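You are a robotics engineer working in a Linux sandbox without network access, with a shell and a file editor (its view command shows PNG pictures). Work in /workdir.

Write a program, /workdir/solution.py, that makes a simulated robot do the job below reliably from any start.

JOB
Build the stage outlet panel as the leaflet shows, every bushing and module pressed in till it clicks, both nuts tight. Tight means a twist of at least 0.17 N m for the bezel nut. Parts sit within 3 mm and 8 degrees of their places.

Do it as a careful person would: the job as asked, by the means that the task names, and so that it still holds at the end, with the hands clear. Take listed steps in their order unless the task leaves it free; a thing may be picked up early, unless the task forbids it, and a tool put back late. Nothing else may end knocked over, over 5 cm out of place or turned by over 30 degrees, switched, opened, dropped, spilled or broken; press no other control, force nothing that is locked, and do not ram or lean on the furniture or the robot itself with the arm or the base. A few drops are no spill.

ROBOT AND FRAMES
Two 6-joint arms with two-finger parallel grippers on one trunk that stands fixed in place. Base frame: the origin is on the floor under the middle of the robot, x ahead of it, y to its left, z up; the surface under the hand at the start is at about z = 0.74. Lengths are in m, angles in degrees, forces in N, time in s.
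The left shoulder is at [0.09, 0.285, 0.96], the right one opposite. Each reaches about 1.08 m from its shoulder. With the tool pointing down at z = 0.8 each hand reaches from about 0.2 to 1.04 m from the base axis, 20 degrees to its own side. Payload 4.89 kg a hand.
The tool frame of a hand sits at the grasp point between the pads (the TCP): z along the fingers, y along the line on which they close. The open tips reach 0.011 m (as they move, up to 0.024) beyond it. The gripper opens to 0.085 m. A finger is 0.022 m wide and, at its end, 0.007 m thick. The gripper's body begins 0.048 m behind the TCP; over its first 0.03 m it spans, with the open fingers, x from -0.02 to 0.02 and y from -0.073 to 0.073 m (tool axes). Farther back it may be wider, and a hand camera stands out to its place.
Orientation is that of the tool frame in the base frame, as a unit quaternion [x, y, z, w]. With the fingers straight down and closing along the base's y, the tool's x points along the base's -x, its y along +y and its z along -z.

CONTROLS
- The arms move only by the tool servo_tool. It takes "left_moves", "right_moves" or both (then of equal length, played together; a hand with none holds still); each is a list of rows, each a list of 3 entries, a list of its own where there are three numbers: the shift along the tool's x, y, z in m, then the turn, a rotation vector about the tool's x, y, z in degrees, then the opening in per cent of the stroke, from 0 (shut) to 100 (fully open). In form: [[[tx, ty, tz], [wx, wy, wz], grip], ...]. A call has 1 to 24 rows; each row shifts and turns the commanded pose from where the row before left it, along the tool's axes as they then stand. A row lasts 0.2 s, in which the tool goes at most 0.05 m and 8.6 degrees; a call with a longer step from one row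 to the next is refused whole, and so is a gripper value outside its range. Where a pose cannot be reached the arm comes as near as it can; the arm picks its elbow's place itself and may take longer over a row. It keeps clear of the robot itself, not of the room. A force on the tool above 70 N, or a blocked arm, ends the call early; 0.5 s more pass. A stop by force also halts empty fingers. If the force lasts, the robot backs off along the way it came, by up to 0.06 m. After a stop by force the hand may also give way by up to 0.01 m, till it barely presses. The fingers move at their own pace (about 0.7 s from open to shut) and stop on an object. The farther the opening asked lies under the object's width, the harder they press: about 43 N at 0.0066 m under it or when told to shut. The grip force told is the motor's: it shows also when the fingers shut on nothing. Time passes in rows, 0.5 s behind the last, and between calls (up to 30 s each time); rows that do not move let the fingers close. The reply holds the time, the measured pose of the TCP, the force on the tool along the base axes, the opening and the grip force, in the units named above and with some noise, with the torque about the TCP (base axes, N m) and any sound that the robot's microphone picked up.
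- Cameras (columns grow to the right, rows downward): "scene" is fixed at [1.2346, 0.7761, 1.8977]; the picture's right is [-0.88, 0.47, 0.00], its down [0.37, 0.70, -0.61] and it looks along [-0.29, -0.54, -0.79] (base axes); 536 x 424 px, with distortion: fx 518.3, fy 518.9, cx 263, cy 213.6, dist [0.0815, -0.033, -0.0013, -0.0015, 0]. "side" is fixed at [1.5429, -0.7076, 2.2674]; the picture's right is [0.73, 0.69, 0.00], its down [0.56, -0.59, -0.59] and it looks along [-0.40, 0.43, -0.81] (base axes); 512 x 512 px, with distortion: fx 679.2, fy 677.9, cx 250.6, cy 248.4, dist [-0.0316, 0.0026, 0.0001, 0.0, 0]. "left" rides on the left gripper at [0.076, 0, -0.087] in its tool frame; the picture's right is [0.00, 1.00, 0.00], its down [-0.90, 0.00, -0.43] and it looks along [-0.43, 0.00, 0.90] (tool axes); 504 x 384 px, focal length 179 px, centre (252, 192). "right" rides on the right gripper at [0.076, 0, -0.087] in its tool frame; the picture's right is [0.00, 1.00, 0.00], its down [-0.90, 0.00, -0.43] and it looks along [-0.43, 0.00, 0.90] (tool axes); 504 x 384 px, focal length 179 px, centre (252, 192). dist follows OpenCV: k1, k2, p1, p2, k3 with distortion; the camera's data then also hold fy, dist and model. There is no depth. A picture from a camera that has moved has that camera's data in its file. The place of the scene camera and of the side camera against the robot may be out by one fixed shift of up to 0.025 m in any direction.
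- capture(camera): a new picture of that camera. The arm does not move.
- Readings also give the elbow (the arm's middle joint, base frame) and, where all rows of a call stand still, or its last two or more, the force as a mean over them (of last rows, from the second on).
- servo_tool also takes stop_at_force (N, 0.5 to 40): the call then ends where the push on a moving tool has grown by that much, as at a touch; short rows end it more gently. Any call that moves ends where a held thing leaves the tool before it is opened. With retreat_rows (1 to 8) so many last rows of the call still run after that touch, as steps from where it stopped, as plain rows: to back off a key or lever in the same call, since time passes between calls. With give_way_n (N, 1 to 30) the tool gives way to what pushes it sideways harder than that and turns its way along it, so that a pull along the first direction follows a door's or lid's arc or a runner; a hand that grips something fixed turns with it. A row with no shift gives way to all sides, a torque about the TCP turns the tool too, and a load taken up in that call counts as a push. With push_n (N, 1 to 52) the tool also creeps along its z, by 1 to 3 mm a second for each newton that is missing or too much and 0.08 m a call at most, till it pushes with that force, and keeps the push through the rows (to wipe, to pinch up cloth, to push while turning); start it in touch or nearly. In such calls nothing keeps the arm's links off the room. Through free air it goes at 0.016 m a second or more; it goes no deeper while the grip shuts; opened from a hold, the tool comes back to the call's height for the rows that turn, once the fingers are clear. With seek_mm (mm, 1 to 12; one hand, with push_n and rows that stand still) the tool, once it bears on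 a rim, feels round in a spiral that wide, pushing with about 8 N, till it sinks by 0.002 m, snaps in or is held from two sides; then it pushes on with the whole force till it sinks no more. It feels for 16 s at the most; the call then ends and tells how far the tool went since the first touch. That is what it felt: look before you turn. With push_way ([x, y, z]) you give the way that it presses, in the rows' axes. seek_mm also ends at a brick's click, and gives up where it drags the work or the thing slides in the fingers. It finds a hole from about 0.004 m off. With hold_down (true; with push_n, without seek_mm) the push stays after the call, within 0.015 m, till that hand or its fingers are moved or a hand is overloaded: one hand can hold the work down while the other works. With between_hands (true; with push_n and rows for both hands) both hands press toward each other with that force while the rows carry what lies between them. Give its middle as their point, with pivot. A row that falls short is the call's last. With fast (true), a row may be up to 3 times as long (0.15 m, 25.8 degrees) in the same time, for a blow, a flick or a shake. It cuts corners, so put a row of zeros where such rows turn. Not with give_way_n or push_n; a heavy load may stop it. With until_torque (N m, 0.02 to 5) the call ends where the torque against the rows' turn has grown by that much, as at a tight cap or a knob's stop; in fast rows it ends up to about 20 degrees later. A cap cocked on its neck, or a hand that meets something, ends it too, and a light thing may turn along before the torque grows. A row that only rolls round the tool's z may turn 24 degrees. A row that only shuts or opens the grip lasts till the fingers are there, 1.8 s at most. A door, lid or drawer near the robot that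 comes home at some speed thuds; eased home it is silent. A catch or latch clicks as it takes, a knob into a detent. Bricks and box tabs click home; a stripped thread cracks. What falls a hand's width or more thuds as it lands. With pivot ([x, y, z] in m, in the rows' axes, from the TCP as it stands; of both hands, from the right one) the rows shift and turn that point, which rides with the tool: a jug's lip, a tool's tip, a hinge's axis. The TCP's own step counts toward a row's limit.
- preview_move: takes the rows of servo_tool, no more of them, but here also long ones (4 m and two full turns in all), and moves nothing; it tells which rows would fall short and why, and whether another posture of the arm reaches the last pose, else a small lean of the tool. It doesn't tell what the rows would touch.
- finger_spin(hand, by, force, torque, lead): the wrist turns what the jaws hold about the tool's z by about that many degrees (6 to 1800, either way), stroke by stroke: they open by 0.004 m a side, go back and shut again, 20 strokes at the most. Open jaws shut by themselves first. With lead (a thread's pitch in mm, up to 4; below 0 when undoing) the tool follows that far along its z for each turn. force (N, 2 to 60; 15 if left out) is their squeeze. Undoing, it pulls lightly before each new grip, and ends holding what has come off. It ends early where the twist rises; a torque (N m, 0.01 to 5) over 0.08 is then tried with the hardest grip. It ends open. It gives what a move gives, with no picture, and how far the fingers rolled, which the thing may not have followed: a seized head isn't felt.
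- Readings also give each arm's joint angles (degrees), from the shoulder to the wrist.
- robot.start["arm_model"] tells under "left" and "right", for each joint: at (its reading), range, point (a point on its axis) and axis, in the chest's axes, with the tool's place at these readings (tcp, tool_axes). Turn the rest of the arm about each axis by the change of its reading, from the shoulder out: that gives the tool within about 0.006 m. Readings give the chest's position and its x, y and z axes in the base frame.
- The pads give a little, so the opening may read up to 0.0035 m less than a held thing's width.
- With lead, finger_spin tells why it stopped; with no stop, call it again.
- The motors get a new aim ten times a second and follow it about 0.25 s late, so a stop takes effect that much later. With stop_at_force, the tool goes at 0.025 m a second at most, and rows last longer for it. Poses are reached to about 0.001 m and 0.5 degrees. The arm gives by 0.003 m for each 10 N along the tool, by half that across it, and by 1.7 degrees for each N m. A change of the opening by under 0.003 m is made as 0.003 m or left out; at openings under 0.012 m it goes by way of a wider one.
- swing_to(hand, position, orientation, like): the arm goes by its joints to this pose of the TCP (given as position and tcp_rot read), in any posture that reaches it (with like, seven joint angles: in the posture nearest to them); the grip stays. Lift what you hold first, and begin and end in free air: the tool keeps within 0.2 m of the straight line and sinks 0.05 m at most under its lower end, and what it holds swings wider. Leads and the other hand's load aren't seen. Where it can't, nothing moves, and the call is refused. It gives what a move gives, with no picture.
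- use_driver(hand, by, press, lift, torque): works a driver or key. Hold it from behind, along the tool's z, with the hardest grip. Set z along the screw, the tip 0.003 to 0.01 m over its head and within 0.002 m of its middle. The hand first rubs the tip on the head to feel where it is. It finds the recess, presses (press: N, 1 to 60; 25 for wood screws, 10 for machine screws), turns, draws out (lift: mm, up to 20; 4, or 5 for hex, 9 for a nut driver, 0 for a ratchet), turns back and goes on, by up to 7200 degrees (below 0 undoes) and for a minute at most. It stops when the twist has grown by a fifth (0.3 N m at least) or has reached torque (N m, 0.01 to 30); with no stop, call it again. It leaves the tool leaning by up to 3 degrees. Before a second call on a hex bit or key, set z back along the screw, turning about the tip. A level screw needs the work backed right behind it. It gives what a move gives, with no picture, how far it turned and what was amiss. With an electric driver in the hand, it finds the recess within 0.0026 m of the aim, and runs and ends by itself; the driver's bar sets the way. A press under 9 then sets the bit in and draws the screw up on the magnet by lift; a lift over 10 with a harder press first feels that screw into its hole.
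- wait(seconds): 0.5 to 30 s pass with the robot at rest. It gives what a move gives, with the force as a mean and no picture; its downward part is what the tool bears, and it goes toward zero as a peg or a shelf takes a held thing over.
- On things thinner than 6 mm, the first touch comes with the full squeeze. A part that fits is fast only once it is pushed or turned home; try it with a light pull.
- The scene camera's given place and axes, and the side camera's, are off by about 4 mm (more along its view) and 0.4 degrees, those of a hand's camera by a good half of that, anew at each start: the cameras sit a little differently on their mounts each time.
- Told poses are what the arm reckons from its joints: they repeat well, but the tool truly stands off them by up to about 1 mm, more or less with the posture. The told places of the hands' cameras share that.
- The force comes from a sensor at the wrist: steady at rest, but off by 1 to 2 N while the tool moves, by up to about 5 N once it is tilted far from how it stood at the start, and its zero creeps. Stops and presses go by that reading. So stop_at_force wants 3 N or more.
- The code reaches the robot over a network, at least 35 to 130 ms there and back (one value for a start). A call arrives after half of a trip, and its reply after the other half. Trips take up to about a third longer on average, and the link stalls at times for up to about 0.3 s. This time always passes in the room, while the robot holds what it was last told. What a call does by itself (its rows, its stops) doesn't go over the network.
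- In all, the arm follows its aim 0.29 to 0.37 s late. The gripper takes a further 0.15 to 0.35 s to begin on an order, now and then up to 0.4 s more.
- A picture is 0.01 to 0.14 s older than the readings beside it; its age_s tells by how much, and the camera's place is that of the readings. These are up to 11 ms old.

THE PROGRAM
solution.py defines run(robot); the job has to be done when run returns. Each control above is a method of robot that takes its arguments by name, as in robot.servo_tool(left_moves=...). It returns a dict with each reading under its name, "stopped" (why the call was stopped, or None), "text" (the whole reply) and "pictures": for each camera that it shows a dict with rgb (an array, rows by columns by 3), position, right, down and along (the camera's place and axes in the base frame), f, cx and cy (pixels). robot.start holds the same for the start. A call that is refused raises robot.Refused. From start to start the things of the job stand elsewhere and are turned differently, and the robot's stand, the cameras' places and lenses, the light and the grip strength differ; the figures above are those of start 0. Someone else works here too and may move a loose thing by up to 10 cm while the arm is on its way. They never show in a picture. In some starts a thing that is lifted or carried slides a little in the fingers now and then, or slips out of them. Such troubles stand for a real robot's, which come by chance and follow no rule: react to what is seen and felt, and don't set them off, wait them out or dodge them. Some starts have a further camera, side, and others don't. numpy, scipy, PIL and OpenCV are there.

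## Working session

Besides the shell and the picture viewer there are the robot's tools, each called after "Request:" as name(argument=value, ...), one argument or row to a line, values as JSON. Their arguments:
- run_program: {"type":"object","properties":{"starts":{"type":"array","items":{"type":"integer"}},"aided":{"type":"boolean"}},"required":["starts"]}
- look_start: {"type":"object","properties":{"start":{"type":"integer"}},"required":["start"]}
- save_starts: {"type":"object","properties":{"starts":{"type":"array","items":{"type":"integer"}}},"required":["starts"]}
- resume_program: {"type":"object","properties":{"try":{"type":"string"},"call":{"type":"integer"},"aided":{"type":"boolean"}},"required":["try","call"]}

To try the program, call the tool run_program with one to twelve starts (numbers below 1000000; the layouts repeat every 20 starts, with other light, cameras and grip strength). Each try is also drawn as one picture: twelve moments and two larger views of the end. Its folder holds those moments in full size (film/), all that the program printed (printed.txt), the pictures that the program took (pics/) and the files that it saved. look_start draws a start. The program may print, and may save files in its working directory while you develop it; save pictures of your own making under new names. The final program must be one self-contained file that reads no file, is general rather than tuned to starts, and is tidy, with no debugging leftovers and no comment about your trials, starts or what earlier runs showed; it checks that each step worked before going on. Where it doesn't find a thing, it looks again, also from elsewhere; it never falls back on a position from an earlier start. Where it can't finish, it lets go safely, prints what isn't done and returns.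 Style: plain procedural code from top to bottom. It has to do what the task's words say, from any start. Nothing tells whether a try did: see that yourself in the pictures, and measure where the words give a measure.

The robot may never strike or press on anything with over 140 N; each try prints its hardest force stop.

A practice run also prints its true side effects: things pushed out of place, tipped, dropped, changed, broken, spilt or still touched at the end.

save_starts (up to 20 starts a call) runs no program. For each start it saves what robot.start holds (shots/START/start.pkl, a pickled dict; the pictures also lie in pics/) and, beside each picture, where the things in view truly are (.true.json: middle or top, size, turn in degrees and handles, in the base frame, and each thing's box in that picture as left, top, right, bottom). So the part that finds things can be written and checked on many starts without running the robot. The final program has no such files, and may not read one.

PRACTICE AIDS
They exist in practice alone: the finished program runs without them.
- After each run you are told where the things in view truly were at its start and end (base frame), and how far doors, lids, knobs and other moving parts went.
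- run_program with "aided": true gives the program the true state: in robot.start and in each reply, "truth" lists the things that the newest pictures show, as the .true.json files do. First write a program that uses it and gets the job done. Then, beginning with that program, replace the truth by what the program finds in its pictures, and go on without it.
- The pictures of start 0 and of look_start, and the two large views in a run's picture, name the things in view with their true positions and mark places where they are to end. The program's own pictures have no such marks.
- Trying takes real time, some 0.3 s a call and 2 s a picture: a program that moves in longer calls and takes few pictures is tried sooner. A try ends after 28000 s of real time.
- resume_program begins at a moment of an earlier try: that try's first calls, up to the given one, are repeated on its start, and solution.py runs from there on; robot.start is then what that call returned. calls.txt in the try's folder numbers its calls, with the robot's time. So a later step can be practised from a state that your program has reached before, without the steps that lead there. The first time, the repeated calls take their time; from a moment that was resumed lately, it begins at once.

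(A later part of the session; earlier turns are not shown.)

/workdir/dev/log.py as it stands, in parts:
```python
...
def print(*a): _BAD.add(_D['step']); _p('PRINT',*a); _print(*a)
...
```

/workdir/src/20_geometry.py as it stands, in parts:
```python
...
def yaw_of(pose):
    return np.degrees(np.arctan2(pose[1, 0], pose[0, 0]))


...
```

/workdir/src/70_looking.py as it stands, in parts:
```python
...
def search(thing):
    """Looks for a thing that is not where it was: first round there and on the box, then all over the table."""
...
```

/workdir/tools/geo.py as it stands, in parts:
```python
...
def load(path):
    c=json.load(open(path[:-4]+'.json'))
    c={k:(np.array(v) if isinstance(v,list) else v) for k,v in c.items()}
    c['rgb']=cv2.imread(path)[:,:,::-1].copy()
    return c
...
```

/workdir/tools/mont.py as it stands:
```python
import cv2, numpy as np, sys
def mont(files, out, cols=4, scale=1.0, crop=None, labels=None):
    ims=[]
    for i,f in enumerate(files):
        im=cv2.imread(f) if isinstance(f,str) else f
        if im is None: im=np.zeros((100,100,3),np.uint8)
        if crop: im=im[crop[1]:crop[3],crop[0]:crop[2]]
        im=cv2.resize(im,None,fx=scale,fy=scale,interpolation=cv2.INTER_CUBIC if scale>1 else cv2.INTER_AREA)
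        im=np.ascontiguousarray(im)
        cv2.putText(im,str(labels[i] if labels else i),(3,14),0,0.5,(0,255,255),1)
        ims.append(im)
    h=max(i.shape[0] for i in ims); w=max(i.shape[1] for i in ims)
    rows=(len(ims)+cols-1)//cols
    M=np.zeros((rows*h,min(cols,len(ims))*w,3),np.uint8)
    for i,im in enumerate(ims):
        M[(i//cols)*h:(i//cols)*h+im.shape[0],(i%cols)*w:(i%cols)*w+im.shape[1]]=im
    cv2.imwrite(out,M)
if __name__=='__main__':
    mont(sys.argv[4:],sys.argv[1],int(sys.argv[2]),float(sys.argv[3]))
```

```bash
cd /workdir && cat tools/sum.py; cat tools/off.py; cat dev/log.py; grep -c leant runs/*/log.txt | grep -v ':0'
```

```text
import sys,glob,re
for d in sorted(glob.glob(f'/workdir/runs/{sys.argv[1]}*')):
    print('##',d.split('/')[-1])
    for blk in open(d+'/log.txt').read().split('=== step ')[1:]:
        L=blk.split('\n'); out=[]; miss=0
        for l in L:
            if l.startswith('RECOG'):
                m=re.search(r'-> \[([^\]]*)\] y\S+ t(\S+) score (\S+)',l); s=float(m[3])
                if s>0.8:
                    te=re.search(r'TRUE-est \[([^\]]*)\].*tilt (\d+)',l); e=sum(float(x)**2 for x in te[1].split())**.5 if te else 0
                    out.append(f"{'x%d '%miss if miss else ''}({','.join(str(round(float(x))) for x in m[1].split())} t{float(m[2]):.0f} {s:.2f}"+(f" ERR{e:.0f} t{te[2]}" if e>3 else '')+')'); miss=0
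                else: miss+=1
                continue
            w=None
            if l.startswith('PRINT'): w=re.sub(r'PRINT (Trying again: )?|the |audio |data |power |module ?|plate ?|bushing ?|strip ?|nut ?|bezel ?|\.','',l)[:22].replace('slipped out of fingers','OUT').replace('is not where it was','notthere')
            elif l.startswith(('DRAG','FAILED','SLID')): w=l.split()[0]
            elif 'Error' in l: w=l[:80]
            elif 'passed its limit' in l and not l.split()[2]=='move': w='FORCE:'+l.split()[2]
            if w: out.append(('x%d '%miss if miss else '')+w); miss=0
        if out: print(' '.join(L[0].split()[:2]),':',' '.join(out if len(out)<13 else out[:10]+['...']+out[-2:]))
import os; os.environ['OMP_NUM_THREADS']=os.environ['OPENBLAS_NUM_THREADS']='1'
import sys,glob,json,pickle,itertools,time; sys.path.insert(0,'/workdir/tools')
for f in sorted(glob.glob('/workdir/src/*.py')): exec(compile(open(f).read(),f,'exec'))
from mont import mont
np.set_printoptions(precision=2,suppress=True,linewidth=170,legacy='1.25')
NAMES={'cable bushing':'bushing','barrier strip':'strip','power faceplate':'power plate','audio faceplate':'audio plate','data faceplate':'data plate','panel bezel':'bezel','bezel nut':'nut'}
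def true_things(truth):
    out=[]
    for t in truth or []:
        k=NAMES.get(t['name'],t['name']); c=np.array(t['centre'])*1000
        out.append((k,frame((c[0],c[1],t['foot_top_z'][0]*1000),t['yaw']-(0 if k=='strip' else 90))))
    return out
def survey_views(run,s):
    state.clear(); state.update(mount={h:np.eye(4) for h in SIDE},things=[],table=740.0); state['table colour']={}
    raw=pickle.load(open(f'/workdir/runs/{run:03d}_start{s}/views.pkl','rb'))
    vs=[make_view(r['hand'],r['rgb'],r['told'],r['f'],(252,192),r['tool'],r['opening']) for r in raw]
    tt={}
    for r in raw:
        for k,p in true_things(r['truth']): tt[(k,*p[:2,3])]=(k,p)
    return vs,list(tt.values())
def draw(view,model,pose,size=400,pad=8,others=()):
    p,t=visible_edges(view,model,pose,others,2.0); px=project(view,apply(pose,p))
    if len(px)==0: return np.zeros((size,size,3),np.uint8)
    c=(px.min(0)+px.max(0))/2; k=size/((px.max(0)-px.min(0)).max()+2*pad)
    M=np.array([[k,0,size/2-k*c[0]],[0,k,size/2-k*c[1]]])
    im=cv2.warpAffine(view['rgb'][:,:,::-1],M,(size,size),flags=cv2.INTER_CUBIC)
    for q in (px-c)*k+size/2: cv2.circle(im,(int(round(q[0])),int(round(q[1]))),1,(255,0,255),-1)
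    return im
_LOGS={}
def LOG(run):
    if run not in _LOGS:
        d=glob.glob(f'/workdir/runs/{run}*/log.pkl'); d=[x for x in d if x.split('/')[-2]==run] or d; D=pickle.load(open(d[0],'rb')); D['dir']=d[0][:-8]; _LOGS[run]=D
    D=_LOGS[run]; state.clear(); state.update(pickle.loads(pickle.dumps(D['state'])),costs={}); return D
def VIEW(run,n):
    D=LOG(run); r=[v for v in D['views'] if v['n']==n][0]
    k=[v['n'] for v in D['views']].index(n)
    fs=[f for f in sorted(glob.glob(D['dir']+'/pics/*.png'),key=lambda f:int(f.split('/')[-1].split('_')[0]))][-len(D['views']):]
    rgb=cv2.imread(fs[k])[:,:,::-1].copy() if len(fs)==len(D['views']) else cv2.imdecode(pickle.load(open(D['dir']+'/img.pkl','rb'))[n],1)
    v=make_view(r['hand'],rgb,r['told'],r['f'],(252,192),r['tool'],r['opening'])
    v['n']=n; v['things']=r['things']; v['truth']=r['truth']; v['held']=r['held']; state['things']=[dict(t) for t in r['things']]
    state['held']=r['held'] and [t for t in state['things'] if (t['pose']==r['held']['pose']).all()][0]
    return v
def crop(view,point,half=40,size=400,gain=1.0):
    c=project(view,np.array([point]))[0]; k=size/(2*half)
    im=cv2.warpAffine(view['rgb'][:,:,::-1],np.array([[k,0,size/2-k*c[0]],[0,k,size/2-k*c[1]]]),(size,size),flags=cv2.INTER_CUBIC)
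    return np.clip(im*gain,0,255).astype('u1')
def shape_fit(make,p0,items,iters=6,cal=False,sp=(5,5,0.01,0,0,5),prior=0.3):
    """items: [views,T]"""
    p=np.array(p0,float); items=[[v,T] for v,T in items]
    for it in range(iters):
        A=[];B=[];Q=[]
        for item in items:
            if cal:
                state['mount'][item[0][0]['hand']]=np.eye(4); MODELS['box']=make(p)
                if it in (0,2,4): item[1]=calibrate(item[0][0]['hand'],item[0],item[1])
            else: item[1],q=fit(item[0],make(p),item[1],sp); Q.append(q)
        for vs,T in items:
            JJ=[];PP=[];bb=[]
            for v in vs:
                pts,tan=visible_edges(v,make(p),T)
                if len(pts)<8: continue
                found,nor,w=match_edges(v,T,pts,tan,3 if it<3 and not cal else 2)
                res=lambda v,T,P:((project(v,apply(T,P))-found)*nor).sum(1)
                base=res(v,T,pts); m0=make(p)
                def edge_d(pr):
                    side=abs(prism_distance(pr[:3]+(-999,999)+pr[5:],pts))
                    return np.where(side<1e-6,abs(prism_distance(pr,pts)),9+side)+9*(pr[7]=='plain')
                own=np.argmin([edge_d(pr) for pr in m0],0); J=[]
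                for i in range(len(p)):
                    m1=make(p+0.01*np.eye(len(p))[i]); P=pts.copy()
                    for j,(a,b) in enumerate(zip(m0,m1)):
                        s=own==j
                        P[s,0]=(P[s,0]-a[5])*b[1]/a[1]+b[5];P[s,1]=(P[s,1]-a[6])*b[2]/a[2]+b[6]
                        P[s,2]=(P[s,2]-a[3])*((b[4]-b[3])/(a[4]-a[3]) if a[4]>a[3] else 1)+b[3]
                    J.append((res(v,T,P)-base)/0.01)
                Jp=[(res(v,T@twist(0.01*np.eye(6)[i]),pts)-base)/0.01 for i in ((0,1,2,5) if cal else [i for i in range(6) if sp[i]>0.1])]
                if cal: Jp+=[(res({**v,'pose':v['pose']@twist(0.01*np.eye(6)[i])},T,pts)-base)/0.01 for i in range(6)]
                ww=np.sqrt(w/(1+(base/(1.0 if it<3 else 0.6))**2))[:,None]
                JJ.append(np.array(J).T*ww);PP.append(np.array(Jp).T*ww);bb.append(base*ww[:,0])
            J=np.vstack(JJ);Jp=np.vstack(PP);b=np.concatenate(bb); pi=np.linalg.pinv(Jp,1e-4)
            A.append(J-Jp@(pi@J));B.append(b-Jp@(pi@b))
        A=np.vstack(A);B=np.concatenate(B)
        p-=np.linalg.solve(A.T@A+np.eye(len(p))*prior,A.T@B)
    print(p,'q',np.round(Q,2)); return p,items


# ================= development logging (not part of the final program)
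import pickle as _pk, time as _time, traceback as _tb, sys as _sys, base64 as _b64, zlib as _zl
np.set_printoptions(precision=1,suppress=True,linewidth=200)
_D={'n':0,'views':[],'log':[],'snaps':{},'lines':[],'step':0}
_NAMES={'cable bushing':'bushing','barrier strip':'strip','power faceplate':'power plate','audio faceplate':'audio plate','data faceplate':'data plate','panel bezel':'bezel','bezel nut':'nut'}
def _p(*a): _D['lines'].append(' '.join(str(x) for x in a))
def _ps(T): return f"{T[:3,3]} y{yaw_of(T):.1f} t{tilt_of(T):.1f}"
def _six(T): return np.r_[T[:3,3],Rotation.from_matrix(T[:3,:3]).as_rotvec(degrees=True)]
def _truth(kind,pose):
    h=max(p[4] for p in MODELS[kind])/2; c=apply(pose,[0,0,h])
    ts=[t for t in state['readings'].get('truth') or [] if _NAMES.get(t['name'],t['name'])==kind]
    if not ts: return ''
    t=min(ts,key=lambda t:norm(np.array(t['centre'])*1000-c))
    return f" TRUE-est {np.array(t['centre'])*1000-c} yaw {t['yaw']-(0 if kind=='strip' else 90)} tilt {t['tilt']}"
_note=note
def note(r):
    _D['n']+=1; _D['log'].append({k:v for k,v in r.items() if k!='pictures'}|{'n':_D['n']})
    _note(r)
    if 'fingers rolled' in r['text']: _line('SPIN',state['active'])
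    return r
_KNOWN=('t:','left_','right_','chest','left joints allow','right joints allow')
def _line(tag,hand):
    r=state['readings']; extra=[l for l in r['text'].split('\n') if not l.startswith(_KNOWN)]
    q=tool_coordinates(hand,tool(hand)); e=q-tool_coordinates(hand,state['aim'][hand]); held=state['held']
    _p(f"  #{_D['n']} t{r['t']} {tag} {hand[0]} {q} e{e[:3]} F{force_on(hand)} T{r[hand+'_wrist_torque']} op {opening_of(hand):.1f}/{r[hand+'_grip_force']}",*extra,_truth(held['kind'],tool(hand)@held['in hand']) if held else '')
_move=move
def move(hand,*a,**k):
    o=_move(hand,*a,**k); _line(_sys._getframe(1).f_code.co_name,hand); return o
_look=look; _IMG={}; _BAD=set()
def look(hand):
    v=_look(hand); v['n']=_D['n']; _IMG[v['n']]=(_D['step'],v['rgb'])
    _D['views'].append({k:v[k] for k in ('hand','told','pose','f','tool','opening','n')}|{'truth':state['readings'].get('truth'),'things':[dict(t) for t in state['things']],'held':state['held'] and dict(state['held'])})
    return v
_fit=fit
def fit(views,model,pose,*a,**k):
    T,q=_fit(views,model,pose,*a,**k); kind=([n for n in MODELS if MODELS[n] is model]+['?'])[0]
    who=_sys._getframe(1).f_code.co_name
    if who=='recognise' or (who=='check_hold' and len(a)>2): return T,q
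    _p(f"    fit/{who} {kind} {[v.get('n') for v in views]} {_ps(T)} d{_six(inv(pose)@T)} q{q:.2f}"+(_truth(kind,T) if kind!='?' else ''))
    _D.setdefault('fits',[]).append((who,kind,[v.get('n') for v in views],pose,T,q))
    return T,q
_plan=plan
def plan(thing,*a,**k):
    t0=_time.time(); o=_plan(thing,*a,**k); c=o[0]; h=c.get('hand')
    _p(f"PLAN {thing['kind']} at {_ps(thing['pose'])} cost {c['cost']:.1f} {h} last {o[1]} ({_time.time()-t0:.1f}s)",*([f"w{c['hold'][1]}",tool_coordinates(h,c['start']@c['hold'][0]),tool_coordinates(h,c['end']@c['hold'][0])] if h else []))
    return o
_recognise=recognise
def recognise(views,thing,seed,last):
    t0=_time.time(); s,T=_recognise(views,thing,seed,last)
    _p(f"RECOG {thing['kind']} {[v.get('n') for v in views]} seed {_ps(seed)} -> {_ps(T)} score {s:.2f} ({_time.time()-t0:.1f}s)"+_truth(thing['kind'],T))
    _D.setdefault('recog',[]).append(([v.get('n') for v in views],[i for i,t in enumerate(state['things']) if t is thing][0],seed,T,s)); _D.setdefault("lasts",[]).append(last)
    return s,T
_check_hold=check_hold
def check_hold(hand,*a):
    t=state['held']; b=t['in hand']; v=_check_hold(hand,*a); m=MODELS[t['kind']]; d=middle_of(m,t['pose'])-middle_of(m,v['tool']@b)
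    if norm(d)>1.2: _p(f"SLID {t['kind']} [{v['n']}] by {d} rot {_six(t['in hand']@inv(b))[3:]}"+_truth(t['kind'],t['pose']))
    return v
_print=print
def print(*a): _BAD.add(_D['step']); _p('PRINT',*a); _print(*a)
_persist=persist
def persist(step,*a):
    if step is withdraw: return _persist(step,*a)
    if step is not survey: _D['step']+=1
    if _D['step']<_D.get('from',0): return True
    if _D['step']>_LAST: raise KeyboardInterrupt
    _D['snaps'][_D['step']]=(_D['n'],_pk.dumps(_state()))
    _p(f"=== step {_D['step']} {a[0] if step is mount else step.__name__} at call {_D['n']} real {_time.time()-_D['t0']:.0f}s")
    return _persist(step,*a)
def _state(): return {k:v for k,v in state.items() if k not in('robot','readings','costs')}
_search=search
def search(thing):
    _D['snaps'][f"n{_D['n']}"]=(_D['n'],_pk.dumps(_state()),_D['step']); _p(f"SEARCH {thing['kind']} from {_ps(thing['pose'])} at n{_D['n']}")
    _D['searches']=_D.get('searches',[])+[_D['step']]
    if _D['searches'].count(_D['step'])>_MAXSEARCH: raise KeyboardInterrupt
    return _search(thing)
_MAXSEARCH=4
_run=run
def run(robot):
    _D['t0']=_time.time()
    try:
        if _RESUME:
            _D['from'],_D['n'],s=_pk.loads(_zl.decompress(_b64.b64decode(_RESUME)))
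            state.update(_pk.loads(s)); state.update(robot=robot,readings=dict(robot.start),costs={})
            (globals().get('experiment') or build)()
        else: _run(robot)
    except KeyboardInterrupt: _print('cut at step',_D['step'])
    except Exception as e:
        _p(_tb.format_exc()); _print('EXC',repr(e),'step',_D['step'])
    _p(f"END real {_time.time()-_D['t0']:.0f}s")
    open('log.txt','w').write('\n'.join(_D['lines'])+'\n'); _D['state']=_state()
    _pk.dump(_D,open('log.pkl','wb'))
    keep=[]
    for st in sorted(_BAD|{_D.get('from',-1)},key=lambda st:-sum(s==st for s,_ in _IMG.values())): keep+=[n for n,(s,_) in _IMG.items() if s==st][:70]
    _pk.dump({n:cv2.imencode('.jpg',_IMG[n][1],[cv2.IMWRITE_JPEG_QUALITY,98,cv2.IMWRITE_JPEG_SAMPLING_FACTOR,cv2.IMWRITE_JPEG_SAMPLING_FACTOR_444])[1] for n in keep[:160]},open('img.pkl','wb'))
_drag=drag
def drag(t):
    _p('DRAG',t['kind']); return _drag(t)
runs/017_start7/log.txt:3
runs/018_start10/log.txt:3
runs/018_start2/log.txt:2
runs/018_start3/log.txt:2
runs/020_start15/log.txt:2
runs/021_start14/log.txt:1
runs/021_start2/log.txt:5
runs/022_start4/log.txt:1
runs/024_start22/log.txt:5
runs/024_start28/log.txt:1
runs/024_start30/log.txt:2
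runs/024_start31/log.txt:4
runs/028_start39/log.txt:2
runs/029_start42/log.txt:5
runs/032_start47/log.txt:1
```

```bash
cd /workdir && cat > /tmp/l.py <<'E'
exec(open('/workdir/tools/off.py').read())
import re
for d in sorted(glob.glob('runs/*/log.txt')):
    if 'leant' not in open(d).read(): continue
    run=d.split('/')[1]
    try: D=pickle.load(open(d[:-3]+'pkl','rb'))
    except Exception as e: print(run,'nopkl'); continue
    L=[t for t in D['state']['things'] if t['kind']=='leaflet']
    print('##',run,'leaflet',[ (t['pose'][:3,3].round(),round(yaw_of(t['pose']))) for t in L], D['log'][0].get('chest position'))
    for i,r in enumerate(D['log']):
        m=re.search(r'the (left|right) ([a-z ]*) leant on[^\n]*',r['text'])
        if m:
            h=m[1]; print(r['n'],m[0][4:70],np.array(r[h+'_position'])*1000,r[h+'_joint angles'],np.array(r[h+'_elbow'])*1000)
E
python3 /tmp/l.py; python3 - <<'E'
import pickle,glob
s=pickle.load(open(sorted(glob.glob('/workdir/shots/*/start.pkl'))[0],'rb'))
import pprint; pprint.pprint(s['arm_model']['right'],width=200,compact=True)
E
```

```text
## 017_start7 leaflet [(array([630.,  -2., 745.]), 0)] [-0.0, -0.0002, 0.96]
191 left upper arm leant on something, up to 13 N [1046.1  136.3  832.1] [7.7, 75.3, 0.0, 30.6, 143.9, 86.4, -4.8] [ 466.   357.9 1067.9]
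192 left upper arm leant on something, up to 45 N [1051.9  135.7  837.7] [7.6, 76.5, 0.0, 27.5, 142.2, 86.3, -4.8] [ 469.1  358.  1059.1]
193 left upper arm leant on something, up to 78 N [1056.4  135.6  841.7] [7.6, 77.1, 0.0, 25.9, 141.8, 86.3, -4.9] [ 470.   358.  1054.9]
## 018_start10 leaflet [(array([630.,  -2., 745.]), 0)] [0.0001, -0.0001, 0.96]
161 left upper arm leant on something, up to 11 N [1004.4  126.8  779.2] [2.5, 74.7, 0.0, 37.3, 138.1, 61.1, -44.6] [ 468.8  395.1 1072.1]
162 left upper arm leant on something, up to 13 N [1003.9  126.5  778.4] [2.6, 74.7, 0.0, 37.5, 138.4, 61.1, -44.6] [ 468.8  395.1 1072.1]
163 left upper arm leant on something, up to 11 N [1004.   126.5  786.9] [2.6, 73.9, 0.0, 37.6, 137.7, 61.2, -44.6] [ 468.1  395.  1078.1]
## 018_start2 leaflet [(array([656., -84., 745.]), 0)] [0.0003, 0.0, 0.96]
441 right upper arm leant on something, up to 25 N [1051.8 -386.6  851.9] [-7.9, 74.5, 0.0, 20.5, 115.7, 81.8, -21.4] [ 467.  -468.9 1074. ]
443 right upper arm leant on something, up to 15 N [1004.6 -400.2  784. ] [-9.3, 67.1, 0.0, 45.5, 132.7, 81.0, -22.7] [ 447.9 -476.  1124.8]
## 018_start3 leaflet [(array([632.,  -2., 745.]), 0)] [0.0, 0.0001, 0.9601]
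458 right upper arm leant on something, up to 27 N [1014.  -258.   807.8] [1.8, 75.1, 0.0, 22.9, 113.1, 90.6, 2.1] [ 469.9 -399.9 1069.1]
460 right upper arm leant on something, up to 7 N [ 969.5 -257.4  786. ] [2.0, 66.1, 0.0, 44.7, 125.9, 90.6, 2.1] [ 447.9 -400.1 1133.3]
## 020_start15 leaflet [(array([644., -84., 745.]), 0)] [0.0002, 0.0002, 0.9599]
519 right upper arm leant on something, up to 17 N [ 965.3 -354.9  826.9] [-4.3, 72.9, 0.0, 19.4, 92.3, 90.2, -52.4] [ 466.1 -444.  1084.9]
521 right upper arm leant on something, up to 16 N [ 941.6 -379.4  783.3] [-6.1, 67.6, 0.0, 36.6, 104.1, 90.2, -54.1] [ 452.1 -455.  1122. ]
## 021_start14 leaflet [(array([634.,  -8., 745.]), 0)] [0.0, -0.0001, 0.96]
486 right upper arm leant on something, up to 49 N [1051.2 -287.3  834.3] [-0.2, 76.6, 0.0, 19.4, 119.3, 89.7, -0.2] [ 473.9 -413.9 1058. ]
## 021_start2 leaflet [(array([656., -84., 745.]), 0)] [0.0003, 0.0, 0.96]
452 right upper arm leant on something, up to 41 N [1057.5 -391.6  840.5] [-7.4, 75.3, 0.0, 21.4, 119.5, 84.5, -12.5] [ 468.9 -466.  1068.2]
454 right upper arm leant on something, up to 38 N [1003.4 -400.9  781.5] [-8.4, 66.6, 0.0, 47.9, 136.7, 84.5, -13.6] [ 446.9 -470.  1129. ]
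467 right upper arm leant on something, up to 21 N [ 970.7 -399.3  796. ] [-7.2, 75.1, 0.0, 19.6, 94.6, 90.0, -7.2] [ 467.9 -463.9 1070. ]
469 right upper arm leant on something, up to 12 N [ 895.2 -400.7  783.9] [-7.9, 58.9, 0.0, 54.1, 113.1, 90.0, -8.0] [ 421.  -463.  1180.1]
495 right upper arm leant on something, up to 19 N [1070.7 -312.2  783.2] [-11.9, 86.3, 0.0, 20.4, 136.1, 42.3, 127.4] [ 476.2 -500.   988. ]
## 022_start4 leaflet [(array([634.,   6., 745.]), 0)] [0.0001, -0.0001, 0.96]
1529 right upper arm leant on something, up to 19 N [1023.8 -285.8  807.1] [0.0, 76.8, 0.0, 19.5, 111.6, 90.1, 0.0] [ 473.8 -413.1 1056.9]
## 024_start22 leaflet [(array([656., -80., 745.]), 0)] [0.0, -0.0001, 0.9601]
542 right upper arm leant on something, up to 29 N [1056.1 -398.9  838.5] [-7.2, 74.6, 0.0, 23.1, 121.0, 87.1, -6.7] [ 467. -465. 1073.]
544 right upper arm leant on something, up to 18 N [1003.7 -399.5  783.5] [-7.7, 66.3, 0.0, 48.4, 137.9, 86.9, -7.1] [ 447. -465. 1131.]
557 right upper arm leant on something, up to 22 N [ 970.1 -400.2  796.7] [-7.3, 74.9, 0.0, 19.8, 94.7, 89.9, -7.0] [ 467.9 -464.9 1070.9]
559 right upper arm leant on something, up to 19 N [ 886.2 -399.5  782.9] [-7.9, 57.7, 0.0, 56.8, 114.3, 89.9, -7.7] [ 417.1 -463.2 1187. ]
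585 right upper arm leant on something, up to 20 N [1069.8 -312.4  782.8] [-11.9, 86.0, 0.0, 21.0, 136.6, 42.2, 127.5] [ 476.1 -499.9  988.8]
## 024_start28 leaflet [(array([628.,   0., 745.]), 0)] [-0.0001, 0.0002, 0.96]
192 left upper arm leant on something, up to 7 N [997.8 118.1 777.3] [2.9, 74.3, 0.0, 38.6, 138.7, 60.3, -45.4] [ 468.1  392.2 1074.9]
## 024_start30 leaflet [(array([628.,   3., 745.]), 2)] [0.0002, 0.0002, 0.96]
231 left upper arm leant on something, up to 5 N [1003.1  127.4  778.3] [2.4, 74.5, 0.0, 38.3, 139.2, 60.7, -44.6] [ 469.   396.  1073.9]
232 left upper arm leant on something, up to 6 N [1002.9  127.4  778.2] [2.4, 74.4, 0.0, 38.4, 139.3, 60.7, -44.6] [ 469.   396.  1073.9]
## 024_start31 leaflet [(array([634., -24., 745.]), 0)] [0.0001, 0.0001, 0.96]
554 right upper arm leant on something, up to 21 N [1047.6 -281.6  865.3] [-1.6, 74.7, 0.0, 18.6, 115.2, 82.3, -18.7] [ 469.9 -425.  1072.1]
555 right upper arm leant on something, up to 14 N [1047.7 -281.7  864.9] [-1.6, 74.7, 0.0, 18.6, 115.2, 82.3, -18.7] [ 469.9 -425.  1072.1]
557 right upper arm leant on something, up to 13 N [1007.8 -295.   785.9] [-2.5, 68.5, 0.0, 43.1, 133.3, 82.2, -19.0] [ 455.2 -430.8 1116.1]
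578 right upper arm leant on something, up to 29 N [1042.7 -309.9  838.1] [-2.3, 75.5, 0.0, 19.7, 115.0, 86.5, -13.6] [ 471. -429. 1066.]
580 right upper arm leant on something, up to 12 N [1001.6 -312.6  793.8] [-2.6, 67.4, 0.0, 42.8, 129.9, 86.2, -14.3] [ 451.9 -431.1 1123. ]
## 028_start39 leaflet [(array([638.,  -8., 745.]), 0)] [0.0001, 0.0, 0.9602]
363 right upper arm leant on something, up to 34 N [ 878.8 -185.2  793. ] [7.0, 77.0, 0.0, 13.6, 76.1, 90.3, -0.9] [ 469.8 -363.1 1056. ]
365 right upper arm leant on something, up to 33 N [ 877.9 -186.9  765.3] [6.9, 77.9, 0.0, 15.7, 78.4, 90.3, -1.5] [ 471.9 -362.9 1049. ]
## 029_start42 leaflet [(array([656., -82., 745.]), 0)] [-0.0002, 0.0001, 0.9598]
922 right upper arm leant on something, up to 26 N [1054.8 -398.3  838.3] [-7.1, 74.6, 0.0, 22.9, 120.4, 87.4, -6.6] [ 467. -464. 1073.]
924 right upper arm leant on something, up to 17 N [1002.9 -399.9  786.6] [-7.7, 66.1, 0.0, 48.1, 137.0, 87.2, -7.0] [ 445.8 -465.2 1132.2]
937 right upper arm leant on something, up to 23 N [ 971.  -401.5  797.7] [-7.3, 74.9, 0.0, 19.8, 94.8, 90.1, -7.1] [ 468.  -465.2 1071. ]
939 right upper arm leant on something, up to 20 N [ 890.3 -400.6  783.8] [-7.9, 58.1, 0.0, 55.8, 114.0, 90.0, -7.8] [ 418.  -463.  1184.8]
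973 right upper arm leant on something, up to 14 N [1068.8 -314.   784.3] [-12.0, 85.3, 0.0, 22.2, 137.0, 42.4, 127.3] [ 476.1 -500.9  995. ]
## 032_start47 leaflet [(array([632.,  -4., 745.]), 0)] [-0.0, 0.0, 0.9599]
475 left upper arm leant on something, up to 68 N [1037.   170.2  762.8] [1.6, 78.0, 0.0, 43.0, 167.2, 68.4, 160.5] [ 474.7  401.9 1048.8]
{'at': [9.01, 6.84, 0.0, 89.75, 96.57, 90.01, 8.97],
 'axis': [[0.0, 0.0, 1.0], [-0.1567, 0.9877, 0.0], [0.0, 0.0, 0.0], [-0.1567, 0.9877, 0.0], [0.1567, -0.9877, 0.0], [-0.9877, -0.1567, 0.0003], [-0.0003, -0.0002, -1.0]],
 'point': [[0.06, -0.42, 0.0], [0.0384, -0.2837, 0.0], [0.0384, -0.2837, 0.0], [0.1089, -0.4052, 0.422], [0.4935, -0.3441, 0.377], [0.4736, -0.2187, 0.377], [0.5723, -0.2031, 0.277]],
 'range': [[-170.0, 170.0], [-95.0, 112.0], [0.0, 0.0], [2.0, 164.0], [-66.0, 273.0], [-170.0, 170.0], [-175.0, 175.0]],
 'slides': [False, False, False, False, False, False, False],
 'tcp': [0.5723, -0.2031, 0.1349],
 'tool_axes': [[-1.0, -0.0008, 0.0003], [-0.0008, 1.0, -0.0002], [-0.0003, -0.0002, -1.0]]}
```

View /workdir/start0/pics/000_side.png

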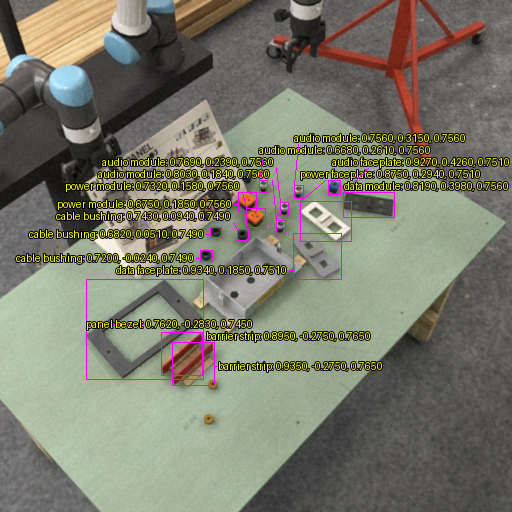

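```bash
cd /workdir && cat src/10_models.py src/20_geometry.py; grep -n leaflet src/*.py
```

```text
# ------------------------------------------------------------------ shapes
# A model is a list of upright prisms, with z = 0 at the thing's foot. A "solid" has edges to look for and a
# "plain" one has none; a "hole" goes through the solids; a "mark" is only an outline.

def block(a, b, z0, z1, x=0.0, y=0.0, role="solid"):
    return "block", a, b, z0, z1, x, y, role


def disc(a, z0, z1, x=0.0, y=0.0, role="solid"):
    return "round", a, a, z0, z1, x, y, role


def faceplate(holes):
    lips = [block(3, 54, 0, 6, x, 0, "plain") for x in (-64, 64)]
    return [block(140, 60, 6, 10), block(7.5, 40, 10, 23)] + lips + holes


BOTH = (-1, 1)
FLOOR, RIM, STUD_TOP, FACE = 16.0, 56.0, 78.5, 33.3
MODELS = {
    "box": [block(140, 250, 13, FLOOR, role="plain"), block(140, 250, FLOOR, FLOOR, role="mark"),
            block(140, 190, RIM, RIM, role="mark"), block(132.2, 182.2, RIM, RIM, role="mark")]
    + [disc(21.5, 13, FLOOR, 0, y, "hole") for y in (-62, 0, 62)]
    + [block(4, 190, FLOOR, RIM, 68 * s, 0, "plain") for s in BOTH]
    + [block(140, 4, FLOOR, RIM, 0, 93 * s, "plain") for s in BOTH]
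    + [block(6, 3, FLOOR, 48, 63 * s, 31 * t + 3.65 * u) for s in BOTH for t in BOTH for u in BOTH]
    + [disc(13, FLOOR, 59, 0, 110 * s, "plain") for s in BOTH] + [disc(5.7, 59, STUD_TOP, 0, 110 * s) for s in BOTH]
    + [block(30, 288, 0, 13, 50 * s, 0, "plain") for s in BOTH],
    "bushing": [disc(30, 8, 18), disc(20, 0, 8), disc(14.3, 0, 18, role="hole")],
    "strip": [block(129.5, 3, 0, 39.5)],
    "power plate": faceplate([block(32, 32, 6, 10, 36 * s, 0, "hole") for s in BOTH]),
    "audio plate": faceplate([disc(20.1, 6, 10, 36 * s, 14.5 * t, "hole") for s in BOTH for t in BOTH]),
    "data plate": faceplate([block(22, 18, 6, 10, 36 * s, 0, "hole") for s in BOTH]),
    "power module": [block(37.6, 37.6, 22.8, 32.5), block(30.5, 30.5, 2.5, 22.8), block(26, 26, 0, 2.5, role="plain"),
                     block(9.1, 2.5, FACE, FACE, -4.2, -5.75, "mark"), block(7.2, 2.5, FACE, FACE, -4.2, 5.75, "mark"),
                     disc(5.6, FACE, FACE, 7, 0, "mark")],
    "audio module": [disc(24.3, 22, 32.5), disc(18.2, 2.3, 22), disc(14, 0, 2.3, role="plain"),
                     disc(18.7, FACE, FACE, role="mark")],
    "data module": [block(26.8, 22.7, 22.8, 32.5), block(20.6, 16.6, 2.5, 22.8), block(16, 12, 0, 2.5, role="plain"),
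                    block(9, 12.3, FACE, FACE, -1.3, 0, "mark")],
    "bezel": [block(156.5, 250, 0, 10), block(120.4, 178.3, 0, 10, role="hole")]
    + [disc(7.4, 0, 10, 0, 110 * s, "hole") for s in BOTH],
    "nut": [disc(22.2, 6, 15), disc(12, 0, 6, role="plain"), disc(5.7, 0, 15, role="hole")],
    "leaflet": [block(305, 420, -8, 0, -152.5)],
    "rack": [block(90, 110, 0, 5)] + [block(90, 4.5, 5, 19, 0, 20 * s + 4.8 * t) for s in BOTH for t in BOTH],
}
COUNTS = {"bezel": 1, "strip": 2, "power plate": 1, "audio plate": 1, "data plate": 1, "power module": 2,
          "data module": 2, "nut": 2, "bushing": 3, "audio module": 4}

# How things look from above: the shape, the colour, two heights within it and the yaws to try.
HALF_TURN = np.arange(-90, 90, 4)
LOOKS = {
    "leaflet": ([block(200, 420, 0, 6)], "any", (2, 4), np.arange(-30, 31, 2)),
    "box": (MODELS["box"], "pale", (15,), np.arange(-45, 46, 3)),
    "bezel": (MODELS["bezel"], "grey", (2, 10), np.arange(-90, 90, 2)),
    "strip": (MODELS["strip"], "red", (25, 42), np.arange(-90, 90, 3)),
    "power plate": (MODELS["power plate"], "pale", (7, 10), HALF_TURN),
    "data plate": (MODELS["data plate"], "grey", (7, 10), HALF_TURN),
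    "audio plate": (MODELS["audio plate"], "dark", (7, 10), HALF_TURN),
    "power module": (MODELS["power module"], "orange", (24, 32), np.arange(-45, 45, 6)),
    "data module": (MODELS["data module"], "blue", (24, 32), np.arange(-90, 90, 10)),
    "bushing": ([disc(30, 8, 18)], "dark", (9, 18), [0]),
    "audio module": (MODELS["audio module"], "grey", (24, 32), [0]),
    "nut": ([disc(22, 5, 14)], "brass", (6, 14), [0]),
}
# The marks that tell which way a module faces, and whether they are lighter or darker than the face.
MARKS = {
    "power module": (-1, MODELS["power module"][3:]),
    "data module": (-1, [block(6, 12.3, 0, 40, 0.5), block(3, 5, 0, 40, 4.5)]),
    "audio module": (1, [disc(2.7, 0, 40, x, y) for x, y in ((-1.5, -3.8), (-1.5, 3.8), (3.8, 0))]),
}
# Where the fingers may take an upright thing: x, y, the pads' lowest z, the tool's yaw and the width there.
PLATE_HOLDS = ([(0, 0, 11.5, yaw, 7.5 if yaw % 180 else 40) for yaw in range(0, 360, 90)]
               + [(x, 0, 2, yaw, 60) for x in (-55, 55) for yaw in (0, 180)])
HOLDS = {
    "bushing": [(0, 0, 9.3, 0, 30)],
    "strip": [(0, 0, 22, yaw, 3) for yaw in (0, 180)],
    "power plate": PLATE_HOLDS, "audio plate": PLATE_HOLDS, "data plate": PLATE_HOLDS,
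    "power module": [(0, 0, 23.3, yaw, 38) for yaw in range(0, 360, 90)],
    "audio module": [(0, 0, 23.3, yaw, 25) for yaw in range(0, 360, 15)],
    "data module": [(0, 0, 23.3, yaw, 27 if yaw % 180 else 23) for yaw in range(0, 360, 90)],
    "bezel": [(x, 0, 1.5, yaw, 18) for x in (-69, 69) for yaw in (90, 270)],
    "nut": [(0, 0, 4.5, 0, 22)],
}
# The turns that leave a thing as it was, and those that leave its shape as it was.
ALIKE = {"bushing": range(0, 360, 15), "nut": range(0, 360, 6), "strip": (0, 180)}
SAME_SHAPE = {"bushing": range(0, 360, 10), "nut": range(0, 360, 10), "audio module": range(0, 360, 10),
              "power module": range(0, 360, 90), "data module": (0, 180)}
# The tilts at which a small thing can come to rest after a fall; the first is on its side.
TUMBLES = {"bushing": (90, 58, 180), "nut": (90, 47, 180), "power module": (81, 180), "audio module": (82, 180),
           "data module": (82, 180)}
# How far a thing goes into its place from the first touch.
DEPTHS = {"bushing": 8, "strip": 40, "power plate": 6, "audio plate": 6, "data plate": 6, "power module": 22,
          "audio module": 22, "data module": 22, "bezel": 19, "nut": 3.5}
CLICKING = ("bushing", "power module", "audio module", "data module")
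# A nut's way down its stud, the thread's pitch and the torque in N m to tighten it with.
THREAD, PITCH, TORQUE = 6.0, 1.0, 0.26


def is_round(kind):
    return MODELS[kind][0][0] == "round"


def size_of(kind):
    return max(MODELS[kind][0][1:3])


# ------------------------------------------------------------------ geometry

def frame(xyz, yaw=0.0):
    """Pose matrix of an upright thing."""
    c, s = np.cos(np.radians(yaw)), np.sin(np.radians(yaw))
    return np.array([[c, -s, 0, xyz[0]], [s, c, 0, xyz[1]], [0, 0, 1, xyz[2]], [0, 0, 0, 1.0]])


def twist(step):
    """Pose matrix of a shift and a rotation vector."""
    pose = np.eye(4)
    pose[:3, :3] = cv2.Rodrigues(np.radians(np.array(step[3:6], float)))[0]
    pose[:3, 3] = step[:3]
    return pose


def turned(yaw):
    return frame((0, 0, 0), yaw)


def tilted(pitch, roll=0.0):
    """Pose matrix of a turn about x by the roll and then about y by the pitch."""
    return twist([0, 0, 0, 0, pitch, 0]) @ twist([0, 0, 0, roll, 0, 0])


def raised(pose, by):
    return frame((0, 0, by)) @ pose


def apply(pose, points):
    return np.asarray(points, float) @ pose[:3, :3].T + pose[:3, 3]


def yaw_of(pose):
    return np.degrees(np.arctan2(pose[1, 0], pose[0, 0]))


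def tilt_of(pose):
    return np.degrees(np.arccos(np.clip(pose[2, 2], -1, 1)))


def wrap(angle, period=360.0):
    return (angle + period / 2) % period - period / 2


def outline(prism, step):
    """Points round a prism's cross-section, and the tangents there."""
    shape, a, _, _, _, x, y, _ = prism
    if shape == "round":
        t = np.linspace(0, 2 * np.pi, max(8, int(np.pi * a / step)), endpoint=False)
        return np.c_[x + a / 2 * np.cos(t), y + a / 2 * np.sin(t)], np.c_[-np.sin(t), np.cos(t)]
    points, tangents = [], []
    for p, q in zip(corners(prism), np.roll(corners(prism), -1, axis=0)):
        n = max(1, int(norm(q - p) / step))
        points.append(p + (q - p) * (np.arange(n)[:, None] + 0.5) / n)
        tangents.append(np.tile((q - p) / norm(q - p), (n, 1)))
    return np.vstack(points), np.vstack(tangents)


def corners(prism):
    if prism[0] == "round":
        return outline(prism, prism[1] / 7)[0]
    return np.array([[1, -1], [1, 1], [-1, 1], [-1, -1]]) * prism[1:3] / 2 + prism[5:7]


def skin(model, step):
    """Points over a model's surface, for checking what it would touch."""
    points = []
    for prism in model:
        if prism[7] != "mark":
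            ring = outline(prism, step if max(prism[1:3]) < 30 else 2 * step)[0]
            if prism[0] == "block":
                ring = np.vstack([ring, corners(prism)])
            for z in np.linspace(prism[3], prism[4], 2 + min(5, int((prism[4] - prism[3]) / 6))):
                points.append(np.c_[ring, np.full(len(ring), z)])
    return np.vstack(points)


def core(model):
    """Points well within a model's first prism."""
    ring = corners(model[0])
    return np.c_[0.8 * ring, np.full(len(ring), np.mean(model[0][3:5]))]


def middle_of(model, pose):
    return apply(pose, [0, 0, max(prism[4] for prism in model) / 2])


def crossing(prism, starts, ways, grow):
    """Where rays enter and leave a prism, as fractions of their length."""
    shape, a, b, z0, z1, x, y, _ = prism
    p = starts - [x, y, (z0 + z1) / 2]
    half = np.array([a, b, z1 - z0]) / 2 + grow
    ways = np.where(abs(ways) < 1e-9, 1e-9, ways)
    near, far = (-half * np.sign(ways) - p) / ways, (half * np.sign(ways) - p) / ways
    if shape == "round":
        square = (ways[:, :2] ** 2).sum(1)
        middle = -(p[:, :2] * ways[:, :2]).sum(1) / square
        reach = middle ** 2 - ((p[:, :2] ** 2).sum(1) - half[0] ** 2) / square
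        reach = np.sign(reach) * np.sqrt(abs(reach))
        near[:, 0], far[:, 0] = middle - reach, middle + reach
    return np.maximum(near.max(1), 0), np.minimum(far.min(1), 1)


def hidden(model, pose, points, eye, grow=-0.05):
    """Which points a thing hides from the eye."""
    back = inv(pose)
    starts = apply(back, points)
    ways = apply(back, eye) - starts
    holes = [crossing(p, starts, ways, [-grow, -grow, abs(grow) + 0.1]) for p in model if p[7] == "hole"]
    covered = np.zeros(len(points), bool)
    for prism in model:
        if prism[7] in ("solid", "plain"):
            enter, leave = crossing(prism, starts, ways, grow)
            hit = enter < leave
            for opens, closes in holes:
                hit &= ~((opens <= enter) & (closes >= leave))
            covered |= hit
    return covered


def prism_distance(prism, points):
    shape, a, b, z0, z1, x, y, _ = prism
    p = points - [x, y, (z0 + z1) / 2]
    if shape == "round":
        out = np.c_[np.hypot(p[:, 0], p[:, 1]) - a / 2, abs(p[:, 2]) - (z1 - z0) / 2]
    else:
        out = abs(p) - np.array([a, b, z1 - z0]) / 2
    return norm(np.maximum(out, 0), axis=1) + np.minimum(out.max(1), 0)


def distance(model, pose, points):
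    """Signed distance of points from a thing."""
    local = apply(inv(pose), points)
    gap = np.min([prism_distance(p, local) for p in model if p[7] in ("solid", "plain")], axis=0)
    for p in model:
        if p[7] == "hole":
            gap = np.maximum(gap, -prism_distance(p[:3] + (p[3] - 10, p[4] + 10) + p[5:], local))
    return gap


src/10_models.py:44:    "leaflet": [block(305, 420, -8, 0, -152.5)],
src/10_models.py:53:    "leaflet": ([block(200, 420, 0, 6)], "any", (2, 4), np.arange(-30, 31, 2)),
src/50_finding.py:251:            gap = room(apply(pose, skin(model, 4.0)), thing, *things("leaflet"))
src/60_planning.py:35:    """How awkward a pose is for the arm; infinite where it is out of reach or too near the leaflet or the box."""
src/60_planning.py:41:    for kind, model in (("leaflet", MODELS["leaflet"]), ("box", [block(140, 220, 0, RIM)])):
src/70_looking.py:22:                               for t in things("box") + things("leaflet"))
src/70_looking.py:42:    """Finds the leaflet and the box, calibrates both cameras on the box and lists the parts."""
src/70_looking.py:43:    state["things"], views = things("leaflet"), []
src/70_looking.py:47:    foot = candidates(views, "leaflet", (560, 0, state["table"]), (130, 250), 1)[0][1]
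src/70_looking.py:48:    state["things"], views = [{"kind": "leaflet", "pose": foot @ twist([100, 0, 5, 0, 60, 0])}], []
src/70_looking.py:52:        state["things"] = things("leaflet") + [{"kind": "box", "pose": box}]
src/70_looking.py:93:    kind, heights, found = thing["kind"], skyline(0, thing, *things("leaflet")), []
src/70_looking.py:96:    leaflet = MODELS["leaflet"], things("leaflet")[0]["pose"]
src/70_looking.py:101:            seen = sum(in_sight(view, points, [leaflet]).mean() for view in views)
src/70_looking.py:125:    heights = skyline(0, thing, *things("leaflet"))
src/90_job.py:92:    """Follows the leaflet. Gives the names of the steps that are not done."""
```

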